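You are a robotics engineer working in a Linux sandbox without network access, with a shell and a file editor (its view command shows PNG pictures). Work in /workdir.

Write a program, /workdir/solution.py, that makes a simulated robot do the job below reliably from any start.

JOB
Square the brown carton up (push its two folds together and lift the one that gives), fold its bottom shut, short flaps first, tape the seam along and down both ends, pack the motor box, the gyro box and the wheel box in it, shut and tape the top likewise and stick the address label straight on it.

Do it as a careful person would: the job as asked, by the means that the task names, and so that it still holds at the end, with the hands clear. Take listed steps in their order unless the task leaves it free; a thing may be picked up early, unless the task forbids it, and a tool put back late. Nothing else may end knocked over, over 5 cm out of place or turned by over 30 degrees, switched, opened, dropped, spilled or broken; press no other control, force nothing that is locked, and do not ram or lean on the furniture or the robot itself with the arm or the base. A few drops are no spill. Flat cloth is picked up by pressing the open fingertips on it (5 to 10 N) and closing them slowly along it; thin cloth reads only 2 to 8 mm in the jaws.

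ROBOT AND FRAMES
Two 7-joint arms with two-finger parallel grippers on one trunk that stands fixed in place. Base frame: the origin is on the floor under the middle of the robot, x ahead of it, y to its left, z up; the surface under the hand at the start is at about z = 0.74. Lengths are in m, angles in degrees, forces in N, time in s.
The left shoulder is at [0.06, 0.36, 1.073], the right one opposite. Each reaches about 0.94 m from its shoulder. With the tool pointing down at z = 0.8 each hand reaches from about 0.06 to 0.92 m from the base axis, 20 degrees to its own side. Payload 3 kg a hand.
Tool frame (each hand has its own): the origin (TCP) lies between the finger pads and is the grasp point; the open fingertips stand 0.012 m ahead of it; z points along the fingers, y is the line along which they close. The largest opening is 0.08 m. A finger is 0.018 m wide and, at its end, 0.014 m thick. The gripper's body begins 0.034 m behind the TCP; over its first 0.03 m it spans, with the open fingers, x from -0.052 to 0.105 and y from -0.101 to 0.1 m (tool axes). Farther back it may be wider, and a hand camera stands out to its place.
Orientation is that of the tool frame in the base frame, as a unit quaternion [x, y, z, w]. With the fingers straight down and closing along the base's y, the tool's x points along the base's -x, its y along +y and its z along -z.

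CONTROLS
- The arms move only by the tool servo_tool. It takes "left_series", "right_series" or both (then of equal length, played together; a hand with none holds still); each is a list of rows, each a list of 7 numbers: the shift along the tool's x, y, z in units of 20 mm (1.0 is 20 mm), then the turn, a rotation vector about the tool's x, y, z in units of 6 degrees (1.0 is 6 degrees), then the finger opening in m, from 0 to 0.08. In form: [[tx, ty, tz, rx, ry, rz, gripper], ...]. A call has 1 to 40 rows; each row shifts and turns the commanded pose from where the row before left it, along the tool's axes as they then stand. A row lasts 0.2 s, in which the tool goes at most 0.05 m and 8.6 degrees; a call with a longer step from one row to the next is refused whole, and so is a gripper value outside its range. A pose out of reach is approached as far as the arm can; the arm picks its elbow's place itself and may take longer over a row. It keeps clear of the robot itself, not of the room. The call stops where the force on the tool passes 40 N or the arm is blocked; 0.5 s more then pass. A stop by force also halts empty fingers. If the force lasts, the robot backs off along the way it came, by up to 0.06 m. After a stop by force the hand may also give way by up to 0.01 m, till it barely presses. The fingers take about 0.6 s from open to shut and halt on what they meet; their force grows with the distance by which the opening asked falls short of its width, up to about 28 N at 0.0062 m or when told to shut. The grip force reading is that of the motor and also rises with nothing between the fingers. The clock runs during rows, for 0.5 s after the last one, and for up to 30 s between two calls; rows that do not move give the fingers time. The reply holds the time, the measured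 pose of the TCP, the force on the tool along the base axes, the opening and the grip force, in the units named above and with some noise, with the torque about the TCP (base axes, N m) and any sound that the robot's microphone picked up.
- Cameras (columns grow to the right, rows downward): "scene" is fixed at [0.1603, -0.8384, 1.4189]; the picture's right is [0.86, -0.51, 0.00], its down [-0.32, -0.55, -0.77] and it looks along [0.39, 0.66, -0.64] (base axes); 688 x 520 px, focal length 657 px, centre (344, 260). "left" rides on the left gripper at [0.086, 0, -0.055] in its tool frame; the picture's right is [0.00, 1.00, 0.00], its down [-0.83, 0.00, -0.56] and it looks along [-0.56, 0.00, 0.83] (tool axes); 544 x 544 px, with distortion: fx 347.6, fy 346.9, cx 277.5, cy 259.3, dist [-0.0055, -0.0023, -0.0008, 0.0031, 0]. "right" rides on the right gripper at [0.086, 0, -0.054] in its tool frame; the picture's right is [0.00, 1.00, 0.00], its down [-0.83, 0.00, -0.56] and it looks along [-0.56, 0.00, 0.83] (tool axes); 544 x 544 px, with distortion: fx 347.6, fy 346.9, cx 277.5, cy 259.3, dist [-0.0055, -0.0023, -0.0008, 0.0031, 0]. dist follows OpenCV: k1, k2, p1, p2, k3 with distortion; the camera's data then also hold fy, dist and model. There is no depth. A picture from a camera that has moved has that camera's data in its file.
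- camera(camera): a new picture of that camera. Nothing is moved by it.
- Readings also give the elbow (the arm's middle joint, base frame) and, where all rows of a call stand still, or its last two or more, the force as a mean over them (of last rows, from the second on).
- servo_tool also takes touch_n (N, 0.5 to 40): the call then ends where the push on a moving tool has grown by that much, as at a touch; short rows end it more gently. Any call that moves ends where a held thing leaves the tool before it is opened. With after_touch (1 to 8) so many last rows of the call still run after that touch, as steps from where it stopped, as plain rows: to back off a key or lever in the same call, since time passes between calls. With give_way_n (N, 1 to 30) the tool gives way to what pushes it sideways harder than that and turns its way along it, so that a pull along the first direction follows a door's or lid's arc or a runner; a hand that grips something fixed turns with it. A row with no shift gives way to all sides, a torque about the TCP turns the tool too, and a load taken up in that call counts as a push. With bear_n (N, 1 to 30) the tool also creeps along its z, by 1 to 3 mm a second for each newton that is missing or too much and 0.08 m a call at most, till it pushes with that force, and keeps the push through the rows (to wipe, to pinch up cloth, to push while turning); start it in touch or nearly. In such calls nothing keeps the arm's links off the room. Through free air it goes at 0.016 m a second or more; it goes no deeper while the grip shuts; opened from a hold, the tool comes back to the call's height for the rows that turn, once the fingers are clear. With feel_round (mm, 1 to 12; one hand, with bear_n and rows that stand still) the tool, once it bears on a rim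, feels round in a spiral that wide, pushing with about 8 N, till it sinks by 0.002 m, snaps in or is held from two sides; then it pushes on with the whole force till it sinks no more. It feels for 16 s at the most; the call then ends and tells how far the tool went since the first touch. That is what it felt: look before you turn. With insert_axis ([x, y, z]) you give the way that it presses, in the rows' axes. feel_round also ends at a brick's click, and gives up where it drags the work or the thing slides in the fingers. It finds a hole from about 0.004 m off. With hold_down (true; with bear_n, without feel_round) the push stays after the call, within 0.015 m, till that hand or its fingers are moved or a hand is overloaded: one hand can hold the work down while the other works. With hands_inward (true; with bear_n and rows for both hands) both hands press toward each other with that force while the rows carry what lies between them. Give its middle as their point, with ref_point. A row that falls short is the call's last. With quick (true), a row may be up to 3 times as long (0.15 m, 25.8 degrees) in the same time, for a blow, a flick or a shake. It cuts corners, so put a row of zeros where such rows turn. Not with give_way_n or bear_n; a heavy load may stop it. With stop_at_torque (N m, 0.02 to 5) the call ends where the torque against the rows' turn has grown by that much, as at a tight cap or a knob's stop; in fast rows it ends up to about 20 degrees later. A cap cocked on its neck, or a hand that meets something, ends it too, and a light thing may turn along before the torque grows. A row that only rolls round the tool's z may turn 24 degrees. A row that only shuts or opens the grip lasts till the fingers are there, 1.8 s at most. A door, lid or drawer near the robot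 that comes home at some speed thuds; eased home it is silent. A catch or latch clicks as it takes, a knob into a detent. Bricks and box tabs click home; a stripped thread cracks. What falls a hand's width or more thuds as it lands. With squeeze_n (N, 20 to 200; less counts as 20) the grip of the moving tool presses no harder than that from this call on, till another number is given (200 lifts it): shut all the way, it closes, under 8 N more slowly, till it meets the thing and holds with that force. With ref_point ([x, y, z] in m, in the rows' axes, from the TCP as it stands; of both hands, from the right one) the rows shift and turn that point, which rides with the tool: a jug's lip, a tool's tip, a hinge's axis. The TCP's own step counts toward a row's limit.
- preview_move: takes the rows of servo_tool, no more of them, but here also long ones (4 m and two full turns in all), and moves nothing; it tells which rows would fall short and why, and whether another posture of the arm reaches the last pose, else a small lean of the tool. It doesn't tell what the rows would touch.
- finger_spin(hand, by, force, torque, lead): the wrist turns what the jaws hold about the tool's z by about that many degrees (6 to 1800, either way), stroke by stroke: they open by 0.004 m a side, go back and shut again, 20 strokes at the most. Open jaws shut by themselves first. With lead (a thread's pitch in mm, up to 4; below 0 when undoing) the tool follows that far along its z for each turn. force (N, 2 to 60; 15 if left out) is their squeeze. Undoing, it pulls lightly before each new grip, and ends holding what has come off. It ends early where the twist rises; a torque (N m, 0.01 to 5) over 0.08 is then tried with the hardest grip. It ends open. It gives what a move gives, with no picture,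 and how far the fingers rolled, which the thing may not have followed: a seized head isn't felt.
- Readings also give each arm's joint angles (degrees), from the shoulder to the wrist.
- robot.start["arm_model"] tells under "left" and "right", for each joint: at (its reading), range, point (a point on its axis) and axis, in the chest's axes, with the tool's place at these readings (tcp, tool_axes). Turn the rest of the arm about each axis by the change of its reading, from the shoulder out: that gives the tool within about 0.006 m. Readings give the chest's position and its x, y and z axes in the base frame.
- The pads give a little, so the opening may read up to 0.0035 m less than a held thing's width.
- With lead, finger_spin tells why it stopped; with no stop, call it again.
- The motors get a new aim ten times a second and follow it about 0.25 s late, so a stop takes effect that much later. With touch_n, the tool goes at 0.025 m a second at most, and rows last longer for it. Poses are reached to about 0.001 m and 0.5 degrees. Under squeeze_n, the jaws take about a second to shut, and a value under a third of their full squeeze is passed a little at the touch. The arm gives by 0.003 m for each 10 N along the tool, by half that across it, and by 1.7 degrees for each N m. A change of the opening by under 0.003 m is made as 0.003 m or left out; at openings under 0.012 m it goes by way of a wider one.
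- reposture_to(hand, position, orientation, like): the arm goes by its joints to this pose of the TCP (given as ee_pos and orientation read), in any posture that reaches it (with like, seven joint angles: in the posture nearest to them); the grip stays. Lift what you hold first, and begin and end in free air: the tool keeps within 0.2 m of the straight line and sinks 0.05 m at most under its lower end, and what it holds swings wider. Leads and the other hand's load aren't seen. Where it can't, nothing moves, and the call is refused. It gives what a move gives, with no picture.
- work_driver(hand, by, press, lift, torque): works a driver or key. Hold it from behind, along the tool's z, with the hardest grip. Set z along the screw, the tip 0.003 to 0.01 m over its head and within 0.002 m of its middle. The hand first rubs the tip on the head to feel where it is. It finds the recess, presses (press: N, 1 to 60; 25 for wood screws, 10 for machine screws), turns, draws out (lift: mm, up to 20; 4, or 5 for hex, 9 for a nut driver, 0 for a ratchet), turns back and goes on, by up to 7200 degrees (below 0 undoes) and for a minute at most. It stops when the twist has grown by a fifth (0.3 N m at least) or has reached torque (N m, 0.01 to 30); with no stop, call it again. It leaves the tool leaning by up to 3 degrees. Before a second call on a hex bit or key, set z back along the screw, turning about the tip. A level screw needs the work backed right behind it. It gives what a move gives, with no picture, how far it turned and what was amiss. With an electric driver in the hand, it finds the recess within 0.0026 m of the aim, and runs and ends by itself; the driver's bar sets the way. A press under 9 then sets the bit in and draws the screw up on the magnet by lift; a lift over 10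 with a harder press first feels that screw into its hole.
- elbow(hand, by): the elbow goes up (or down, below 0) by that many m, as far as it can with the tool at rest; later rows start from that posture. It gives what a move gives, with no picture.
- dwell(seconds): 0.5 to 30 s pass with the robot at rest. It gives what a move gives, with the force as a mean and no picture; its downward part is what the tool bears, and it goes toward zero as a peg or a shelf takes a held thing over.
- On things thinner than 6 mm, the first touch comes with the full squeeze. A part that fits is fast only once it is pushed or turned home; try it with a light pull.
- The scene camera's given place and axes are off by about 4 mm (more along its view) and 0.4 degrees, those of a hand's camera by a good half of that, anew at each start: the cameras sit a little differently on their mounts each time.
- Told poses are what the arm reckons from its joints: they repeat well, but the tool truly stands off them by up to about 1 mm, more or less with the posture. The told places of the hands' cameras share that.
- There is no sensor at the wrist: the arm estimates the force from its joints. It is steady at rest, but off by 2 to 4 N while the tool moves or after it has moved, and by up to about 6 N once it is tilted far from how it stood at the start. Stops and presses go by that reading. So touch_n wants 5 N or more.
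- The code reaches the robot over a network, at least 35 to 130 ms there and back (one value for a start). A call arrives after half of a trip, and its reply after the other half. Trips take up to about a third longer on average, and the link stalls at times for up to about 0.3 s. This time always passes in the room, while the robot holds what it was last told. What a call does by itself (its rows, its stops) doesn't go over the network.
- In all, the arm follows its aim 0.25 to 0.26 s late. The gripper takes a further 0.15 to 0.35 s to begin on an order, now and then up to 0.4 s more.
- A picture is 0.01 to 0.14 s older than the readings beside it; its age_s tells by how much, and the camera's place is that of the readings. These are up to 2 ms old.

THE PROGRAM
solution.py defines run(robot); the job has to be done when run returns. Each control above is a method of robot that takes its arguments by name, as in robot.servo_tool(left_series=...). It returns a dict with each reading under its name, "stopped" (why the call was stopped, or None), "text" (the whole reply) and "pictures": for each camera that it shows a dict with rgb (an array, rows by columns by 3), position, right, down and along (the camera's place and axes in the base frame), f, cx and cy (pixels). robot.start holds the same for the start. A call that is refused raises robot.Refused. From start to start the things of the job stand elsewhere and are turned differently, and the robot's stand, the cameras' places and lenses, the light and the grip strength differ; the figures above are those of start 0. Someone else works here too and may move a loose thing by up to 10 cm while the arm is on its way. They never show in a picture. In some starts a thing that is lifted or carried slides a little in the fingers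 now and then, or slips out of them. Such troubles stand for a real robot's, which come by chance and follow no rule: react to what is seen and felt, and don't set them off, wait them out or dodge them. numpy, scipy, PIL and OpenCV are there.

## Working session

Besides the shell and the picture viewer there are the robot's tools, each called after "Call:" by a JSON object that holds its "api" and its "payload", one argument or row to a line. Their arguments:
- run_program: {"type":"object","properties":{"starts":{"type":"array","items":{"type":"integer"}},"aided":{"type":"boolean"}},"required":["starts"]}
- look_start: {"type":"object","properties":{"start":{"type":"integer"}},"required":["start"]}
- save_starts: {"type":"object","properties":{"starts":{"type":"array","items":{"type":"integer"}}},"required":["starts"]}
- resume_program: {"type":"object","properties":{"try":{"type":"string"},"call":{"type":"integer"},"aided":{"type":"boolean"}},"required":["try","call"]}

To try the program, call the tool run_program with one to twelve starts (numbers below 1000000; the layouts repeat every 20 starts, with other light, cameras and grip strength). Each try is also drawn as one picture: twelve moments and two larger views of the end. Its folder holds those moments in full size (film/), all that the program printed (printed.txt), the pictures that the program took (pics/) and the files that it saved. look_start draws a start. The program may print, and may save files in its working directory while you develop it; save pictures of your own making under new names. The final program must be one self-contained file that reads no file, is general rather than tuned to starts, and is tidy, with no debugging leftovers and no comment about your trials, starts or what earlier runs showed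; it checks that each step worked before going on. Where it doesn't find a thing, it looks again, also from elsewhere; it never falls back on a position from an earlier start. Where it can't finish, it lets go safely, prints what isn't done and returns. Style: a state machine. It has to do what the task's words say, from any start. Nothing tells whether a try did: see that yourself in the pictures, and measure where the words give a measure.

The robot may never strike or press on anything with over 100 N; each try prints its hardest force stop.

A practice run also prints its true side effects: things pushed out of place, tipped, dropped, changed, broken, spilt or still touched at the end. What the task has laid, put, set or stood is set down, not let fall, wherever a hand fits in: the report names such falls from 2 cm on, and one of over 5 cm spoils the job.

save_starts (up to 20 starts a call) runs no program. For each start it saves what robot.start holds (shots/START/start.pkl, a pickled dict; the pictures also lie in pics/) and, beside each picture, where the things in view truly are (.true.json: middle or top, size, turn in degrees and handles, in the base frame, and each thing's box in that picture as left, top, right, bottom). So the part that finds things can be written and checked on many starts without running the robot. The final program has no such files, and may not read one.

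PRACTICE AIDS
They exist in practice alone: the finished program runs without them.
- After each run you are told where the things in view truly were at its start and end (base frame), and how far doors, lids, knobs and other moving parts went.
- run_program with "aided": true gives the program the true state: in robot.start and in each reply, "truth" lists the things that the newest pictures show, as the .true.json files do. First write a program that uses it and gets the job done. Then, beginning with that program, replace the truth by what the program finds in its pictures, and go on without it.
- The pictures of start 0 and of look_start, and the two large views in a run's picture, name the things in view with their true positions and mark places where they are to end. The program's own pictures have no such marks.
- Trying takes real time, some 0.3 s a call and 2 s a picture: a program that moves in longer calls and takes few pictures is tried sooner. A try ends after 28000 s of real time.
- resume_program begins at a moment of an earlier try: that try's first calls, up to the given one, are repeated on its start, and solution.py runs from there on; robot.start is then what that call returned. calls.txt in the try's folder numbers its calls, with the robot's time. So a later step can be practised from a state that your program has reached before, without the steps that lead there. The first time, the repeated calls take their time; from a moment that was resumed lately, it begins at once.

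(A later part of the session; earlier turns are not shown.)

```bash
cd /workdir; cat dev/build.sh; cat dev/harness.py; cat dev/extra.py; cat dev/brief.py; cat dev/env.py; ls dev; ls | head -50
```

```text
#!/bin/bash
cd /workdir; echo "$@" > dev/stop
cat src/a_base.py src/b_arms.py src/c_moves.py src/d_eyes.py src/e_room.py src/f_job.py dev/harness.py dev/ctruth.py dev/truth.py dev/extra.py > solution.py; python3 -m py_compile solution.py
OMP_NUM_THREADS=1 python3 -c "import runpy,os; os.chdir('/tmp'); runpy.run_path('/workdir/solution.py')" || echo BUILD BROKEN

# ================= dev harness
import pickle, glob, builtins, sys, os, traceback, time as _time
np.set_printoptions(suppress=True,linewidth=200,precision=4)
_log=open('log.txt','w')
def print(*a,**k): builtins.print(*a,file=_log,flush=True)
class Spy:
    def __init__(s,r): s.r=r; s.start=r.start; s.n=0; s.state=''; s.T={}
    def __getattr__(s,k):
        f=getattr(s.r,k)
        if not callable(f) or k in('preview_move','Refused'): return f
        def g(*a,**kw):
            s.n+=1; r=f(*a,**kw); s.reply=r
            if k=='camera':
                T={t['name'].replace('brown carton','C').strip():t for t in r.get('truth',[]) if 'centre' in t}
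                pic=r['pictures'][kw['camera']]
                if getattr(s,'keep',True):
                    os.makedirs('data',exist_ok=True)
                    c=kw['camera']; A=s.job.arms; s.T.update(T); s.last=T
                    pickle.dump(dict(T=T,state=s.state,cam=c,hand=tuple(A.pose(c)) if c in HANDS else None,gap=A.gap(c) if c in HANDS else 0,err=s.job.mount_errors.get(c),white=s.job.whites.get(c),carton=tuple(s.job.carton or ()),pic={k:v for k,v in pic.items() if k!='rgb'},png=cv2.imencode('.png',pic['rgb'])[1]),open('data/%03d_%s_%s.pkl'%(s.n,s.state,kw['camera']),'wb'))
            else:
                extra=[l for l in r['text'].split('\n') if ('out of reach' in l or 'itself' in l)]
                if r['stopped'] and 'changed by' not in r['stopped']: print('   STOP',s.n,r['stopped'][:300])
                snd=[r[k] for k in r if 'heard' in k and r[k] and (VERB or str(r[k]).replace('rip','').strip(', '))]
                if snd and getattr(s,'sounds',True): print('   SOUND',s.n,snd)
                if extra: print('   NOTE',s.n,str(extra)[:300])
            return r
        return g
def tline(T):
    s=''
    for n,t in sorted(T.items()):
        if n.startswith('C ') and 'now' in t and abs(t['now'])>1.6 and n not in('C back wall',) and not(n=='C right wall' and 'C left wall' in T): s+=' %s=%g'%(''.join(w[0] for w in n.split()[1:]),t['now'])
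    if 'C' in T: s+=' | C %s yaw %s tilt %s'%(T['C']['centre'],T['C']['yaw'],T['C']['tilt'])
    return s
def peek(job,*cams,tag=''):
    L=job.arms.reading; f=lambda v,n:' '.join('%.*f'%(n,x) for x in v); T={}
    job.robot.keep=False
    for c in (cams or ('left','right')):
        if c: T.update({t['name'].replace('brown carton','C').strip():t for t in job.robot.camera(camera=c).get('truth',[]) if 'centre' in t})
    job.robot.keep=True
    print('  %d t=%.0f %s'%(job.robot.n,L['time_s'],tag),*['%s[%s] F[%s] g%.1f j4=%.0f|'%(h[0],f(L[h+'_ee_pos'],3),f(L[h+'_ft_force'],0),1000*L[h+'_finger_gap'],L[h+'_joint angles'][3]) for h in HANDS],*[L[k] for k in L if 'heard' in k],tline(T))
    return T
def joints(job):
    L=job.arms.reading
    for h in HANDS: print('     ',h[0],np.round(L[h+'_joint angles']).astype(int),'elbow',np.round(L[h+'_elbow'],2))
def plain(o):
    if isinstance(o,Pose): return ('__pose__',o.p,o.R)
    if isinstance(o,Counter): return o
    if isinstance(o,dict): return {k:plain(v) for k,v in o.items()}
    if type(o) in(list,tuple): return type(o)(plain(v) for v in o)
    if type(o).__name__ in('Room',): return ('__obj__',type(o).__name__,plain(o.__dict__))
    return o
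def unplain(o):
    if type(o) is tuple and len(o)==3 and isinstance(o[0],str):
        if o[0]=='__pose__': return Pose(o[1],o[2])
        if o[0]=='__obj__': x=object.__new__(globals()[o[1]]); x.__dict__.update(unplain(o[2])); return x
    if isinstance(o,Counter): return o
    if isinstance(o,dict): return {k:unplain(v) for k,v in o.items()}
    if type(o) in(list,tuple): return type(o)(unplain(v) for v in o)
    return o
def mark(job,name):
    L=job.arms.reading
    job.arms.dwell(0.5); L=job.arms.reading
    pickle.dump(dict(t=L['time_s'],p=np.r_[L['left_ee_pos'],L['right_ee_pos']],state=name,n=job.robot.n,
        job=plain({k:v for k,v in job.__dict__.items() if k not in('robot','arms') and not callable(v) or isinstance(v,Pose)}),arms=plain(dict(aim=job.arms.aim,opening=job.arms.opening))),open('ck_%03d_%s.pkl'%(job.robot.n,name),'wb'))
    print('==',name,'call',job.robot.n,'t=%.0f'%L['time_s']); job.robot.state=name
def resume(job):
    st=job.robot.start
    if st['time_s']==0: return None
    key=np.r_[st['left_ee_pos'],st['right_ee_pos']]
    for f in sorted(glob.glob('/workdir/runs/*/ck_*_*.pkl'),reverse=True):
        c=pickle.load(open(f,'rb'))
        if 'job' in c and abs(c['t']-st['time_s'])<0.35 and np.abs(c['p']-key).max()<0.0015:
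            job.__dict__.update(unplain(c['job'])); job.arms.__dict__.update(unplain(c['arms'])); job.robot.n=c['n']; print('resumed',f); job.robot.state=c['state']
            return getattr(job,c['state'])
    raise RuntimeError('no checkpoint')
_take=Job.tape
def tape(self):
    print('      r [grip force]',self.arms.reading['right_finger_force']); return _take(self)
Job.tape=tape
import sys,glob,re
for d in sorted(glob.glob('/workdir/runs/%s*'%sys.argv[1])):
    print('####',d.split('/')[-1]); state=''
    try: L=open(d+'/log.txt').read().split('\n')
    except OSError: continue
    for l in L:
        if l.startswith('=='): state=l[3:]; continue
        m=re.search(r'err +(\S+) +(\S+) +(\S+)',l)
        if m:
            if max(abs(float(m[1])),abs(float(m[2])))<6 and abs(float(m[3]))<3: continue
        elif re.match(r' +\d+ (tape gun|carton|tube|label|\w+ box).* at ',l) or 'taped True' in l or re.match(r' +[lr] \[',l) or not l: continue
        if re.search(r"SOUND.*\['(rip, )*snap(, rip)*'\]",l): continue
        m=re.search(r'roller skew (\S+) slid (\S+) gap (\S+)',l)
        if m and abs(float(m[2])-3)<6 and float(m[3])<24: continue
        m=re.search(r'in hand \w+ box \[ *(\S+) +\S+ +(\S+) *\] (\S+)',l)
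        if m and abs(float(m[1]))<4.5 and float(m[3])<5: continue
        m=re.search(r'in hand red .*\] (\S+)',l)
        if m and float(m[1])<2.6: continue
        if state: print(' ['+state+']'); state=''
        print(l[:int(sys.argv[2]) if len(sys.argv)>2 else 170])
import sys,glob,os; sys.path.insert(0,'/workdir/dev')
exec(''.join(open('/workdir/src/'+f).read() for f in ('a_base.py','b_arms.py','c_moves.py','d_eyes.py','e_room.py')))
from data import load,sheet
from lay import truth
exec(open('/workdir/dev/scene.py').read())
np.set_printoptions(suppress=True,precision=3,linewidth=200)
def files(s,pat='survey'): return sorted(glob.glob('/workdir/runs/04[678]_start%d/data/*%s*.pkl'%(20+s,pat)))
def view(d):
    if isinstance(d,str): d=load(d)
    p=d['pic']; H=Pose(*d['hand']) if 'hand' in d else Pose(vec(*p['position']),np.column_stack([p[a] for a in('right','down','along')]))@CAMERA.inverse()
    v=View(p,H,d.get('gap',0.08),d.get('white')); v.rgb=p['rgb']; v.T=d['T']; v.cam=d['cam']; return v
def views(s,pat='survey'):
    E={h:find_mount_error([view(f) for f in files(s)+files(s,'near') if f.endswith(h+'.pkl')]) for h in HANDS}
    return [v.correct(E[v.cam]) for v in [view(f) for f in files(s,pat) if 'scene' not in f]]
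exec(open('/workdir/dev/ctruth.py').read())
def overlay(v,parts):
    im=v.rgb.astype(np.uint8).copy()
    for p in parts: cv2.polylines(im,[cv2.convexHull(v.pixels(p).astype(np.int32))],True,(0,255,0),1)
    return im
def rviews(run,n):
    """views of the pictures with call numbers n"""
    out=[]
    for k in n:
        f,=glob.glob('/workdir/runs/%s/data/%03d_*.pkl'%(run,k)); d=load(f); v=view(d)
        if d.get('err') is not None: v.correct(d['err'])
        v.carton=Pose(*d['carton']) if d.get('carton') else None; out.append(v)
    return out
import pickle
def unplain(o):
    if type(o) is tuple and len(o)==3 and isinstance(o[0],str):
        if o[0]=='__pose__': return Pose(o[1],o[2])
        if o[0]=='__obj__': x=object.__new__(globals()[o[1]]); x.__dict__.update(unplain(o[2])); return x
    if isinstance(o,dict): return {k:unplain(v) for k,v in o.items()}
    if type(o) in(list,tuple): return type(o)(unplain(v) for v in o)
    return o
def ck(run,n): return unplain(pickle.load(open(glob.glob('/workdir/runs/%s/ck_%03d_*.pkl'%(run,n))[0],'rb'))['job'])
base1.py
bias
brief.py
build.sh
ctruth.py
data.py
dry.py
e1.py
e10.py
e11.py
e12.py
e13.py
e14.py
e15.py
e16.py
e2.py
e3.py
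e4.py
e5.py
e6.py
e7.py
e8.py
e9.py
env.py
extra.py
extra_roller.py
extra_square.py
extra_std.py
from.sh
harness.py
kin.py
last.sh
lay.py
lib0.py
logs.sh
maps.py
mont.py
pics.py
scene.py
show.py
stop
sub.py
tails.sh
truth.py
vis.py
x1.py
x2.py
x3.py
x4.py
x5.py
__pycache__
dev
pics
runs
shots
solution.py
src
src_old1
src_old_064
start0
tmp
```

```bash
cd /workdir; cat dev/truth.py; cat dev/ctruth.py; cat dev/from.sh dev/show.py dev/pics.py; cp -r src src_old_104; dev/build.sh; df -h /workdir | tail -1
```

```text
SPY=[None]; QUAL=[0]
_fit=fit
def fit(*a):
    r=_fit(*a); QUAL[0]=r[1]; return r
def _wrap(name,report):
    f=globals()[name]
    def g(*a,**k):
        try: r=f(*a,**k)
        except Trouble as e: print('   %d %s: %s q%.2f'%(SPY[0].n,name,e,QUAL[0])); raise
        T={}
        for v in a[0]: T.update(getattr(v,'T',{}))
        print('   %d %s'%(SPY[0].n,report(r,T,*a)))
        return r
    globals()[name]=g
def _shape(P,T,views,shape,*a):
    n=shape.name; e=''
    try:
        if n=='carton': t=T['C']; Q=place(*t['centre'][:2],TABLE,t['yaw'])@place(0.069,0,0)
        elif n=='tape gun': t=T['red tape gun']; Q=place(*t['centre'][:2],GUN_HEIGHT,t['yaw'])@place(-0.0523,-0.0173,0)
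        elif n=='label feeder': t=T['address label']; Q=place(*t['centre'][:2],0.815,t['yaw']+90)@place(0.038,0,0)
        elif n=='label': t=T['address label']; Q=place(*t['centre'][:2],0.833,t['yaw']+90)
        else: t=T[n]; Q=place(*t['centre'],t['yaw'])
        e='err '+perr(P,Q,shape.period)
    except KeyError: pass
    q=agreement(views,[(c,w,[P(p) for p in ps]) for c,w,ps in shape.layers])
    return '%s at %.3f %.3f %.0f %s q%.2f'%(n,*P.p[:2],P.yaw,e,q[0]/max(q[1],1))
def _tube(r,T,*a):
    e=''
    try: Q,sh=true_tube(T); e='err %s (%.1f)'%(perr(r[0],Q),sh)
    except Exception: pass
    return 'tube at %.3f %.3f %.0f shear %.1f %s q%.2f'%(*r[0].p[:2],r[0].yaw,r[1],e,QUAL[0])
def _carton(r,T,*a):
    e=''; fs=lambda d:' '.join('%.0f'%x for x in d.values())
    try: Q,fl=true_carton(T,r[0]); e='(%s) err %s sh %s'%(fs(fl),perr(r[0],Q),T.get('C left wall',{}).get('now'))
    except Exception: pass
    return 'carton at %.3f %.3f %.0f flaps %s %s q%.2f'%(*r[0].p[:2],r[0].yaw,fs(r[1]),e,QUAL[0])
_wrap('fit_shape',_shape); _wrap('find_tube',_tube); _wrap('find_carton',_carton); _wrap('is_taped',lambda r,*a:'taped %s'%r)
_picture=Job.picture
def picture(self,hand):
    v=_picture(self,hand); v.T=self.robot.last; g=v.T.get('red tape gun')
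    if g and hand==RIGHT and self.arms.holds(RIGHT):
        a,b=1e3*v.hand.inverse()(g['centre'])-vec(-35,17,0),1e3*v.hand.inverse()(g["handles"][0])-vec(59,0,0)
        if max(np.abs(a).max(),np.abs(b).max())>2.5: print('   gun in hand',np.round(a),np.round(b))
    return v
Job.picture=picture
_leave=Roller.leave
def leave(self): print('   roller skew %.0f slid %.1f gap %.1f'%(self.skew,1e3*self.slid,1e3*self.arms.gap(RIGHT))); _leave(self)
Roller.leave=leave
_cc=Job.check_clamp
def cc(self):
    if self.arms.squeeze()<0.005: print('   squeeze %.1f'%(1e3*self.arms.squeeze()))
    _cc(self)
Job.check_clamp=cc
VERB=False
def run(robot):
    job=Job(Spy(robot)); job.robot=job.arms.robot; SPY[0]=job.robot; job.robot.job=job; state=resume(job); first=state is not None; state=state or job.survey
    stop=open('/workdir/dev/stop').read().split()
    try:
        while state:
            if not first: mark(job,state.__name__)
            if state.__name__ in stop and not first: break
            first=False; n=sum(job.troubles.values())
            state=job.step(state)
            if sum(job.troubles.values())>n:
                peek(job,'scene','left','right'); joints(job)
                if 'trouble' in stop: break
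        else: job.let_go()
    except Exception as e: print('FAIL',traceback.format_exc()[-700:])
    print('end',job.robot.n,job.arms.reading['time_s'],'not done:',[s for s in STEPS if s not in job.done])
_fih=find_slip
def find_slip(view,name,body,w):
    r=_fih(view,name,body,w); e=''
    if name in view.T: e='true %s tilt %s'%(np.round(1e3*(view.hand.inverse()(view.T[name]['centre'])-body.mean(0)),1),view.T[name].get('tilt'))
    if name!='red' or r.angle_to(twist(Z,0))>1.2: print('   in hand',name,np.round(1e3*(r(body)-body).mean(0),1),round(r.angle_to(twist(Z,0)),1),'q%.2f'%QUAL[0],e)
    return r
def middle(T):
    for a,b in(('C','C back wall'),('C left wall','C right wall')):
        if a in T and b in T: return (vec(*T[a]['centre'])+vec(*T[b]['centre']))/2
def true_tube(T): return place(*middle(T)[:2],ON_SIDE,T['C']['yaw']),90-T['C left wall']['now']
def true_carton(T,guess):
    c=middle(T)
    yaw=T['C']['yaw'] if 'C' in T else heading(vec(*T['C left wall']['centre'])-vec(*T['C right wall']['centre']))
    P=place(*c[:2],guess.p[2],guess.yaw+wrap(yaw-guess.yaw,180)); flaps=dict(far=0,near=0,left=0,right=0)
    for n,t in T.items():
        if n.endswith('flap'):
            q=P.inverse()(t['centre'])
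            if ('bottom' in n)==(guess.p[2]>0.82): flaps[('left' if q[1]>0 else 'right') if n.split()[1] in('front','back') else ('far' if q[0]>0 else 'near')]=t['now']
    return P,flaps
def perr(P,T,period=360):
    d=T.inverse()(P.p)*1e3; return '%5.1f %5.1f %5.1f'%(d[0],d[1],wrap(P.yaw-T.yaw,period))
#!/bin/bash
# usage: from.sh run state [exclude]
for D in /workdir/runs/$1*; do echo "#### $(basename $D)"; sed -n "/== $2/,\$p" $D/log.txt | grep -Ev '^ +(File|\^|~|try|return|raise|self\.|state|arms\.)|^$|^FAIL' | grep -Ev "${3:-^zzz}" | sed 's/(the readings are.*//; s/approached as far as the arm can//;s/(1 is at the shoulder)//' | cut -c1-170; done
import sys,glob; sys.path.insert(0,'/workdir/dev')
from data import load,sheet
run,cols,scale=sys.argv[1],int(sys.argv[2]),float(sys.argv[3]); fs=[]
for a in sys.argv[4:]:
    r=run
    if ':' in a: r,a=a.split(':')
    fs+=sorted(glob.glob('/workdir/runs/%s*/data/%s*.pkl'%(r,('%03d_'%int(a)) if a.isdigit() else '*'+a)))
sheet([load(f)['pic']['rgb'] for f in fs],cols,scale,names=[f.split('/')[-3][-2:]+' '+f.split('/')[-1][:-4] for f in fs])
import sys,glob,cv2,numpy as np
run,cols,scale=sys.argv[1],int(sys.argv[2]),float(sys.argv[3]); fs=[]
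for a in sys.argv[4:]:
    fs+=sorted(glob.glob('/workdir/runs/%s/pics/%s*.png'%(run,a)) or glob.glob('/workdir/runs/%s/%s*.png'%(run,a)))
ims=[cv2.resize(cv2.imread(f),None,fx=scale,fy=scale,interpolation=cv2.INTER_AREA) for f in fs]
h=max(i.shape[0] for i in ims); w=max(i.shape[1] for i in ims); cols=min(cols,len(ims)); g=np.zeros((-(-len(ims)//cols)*h,cols*w,3),np.uint8)
for k,(i,f) in enumerate(zip(ims,fs)):
    cv2.putText(i,f.split('/')[-1][:-4],(4,14),0,0.45,(0,255,255),1); g[k//cols*h:k//cols*h+i.shape[0],k%cols*w:k%cols*w+i.shape[1]]=i
cv2.imwrite('/workdir/tmp/m.png',g)
/dev/vda        252G  5.6G   76G   7% /
```

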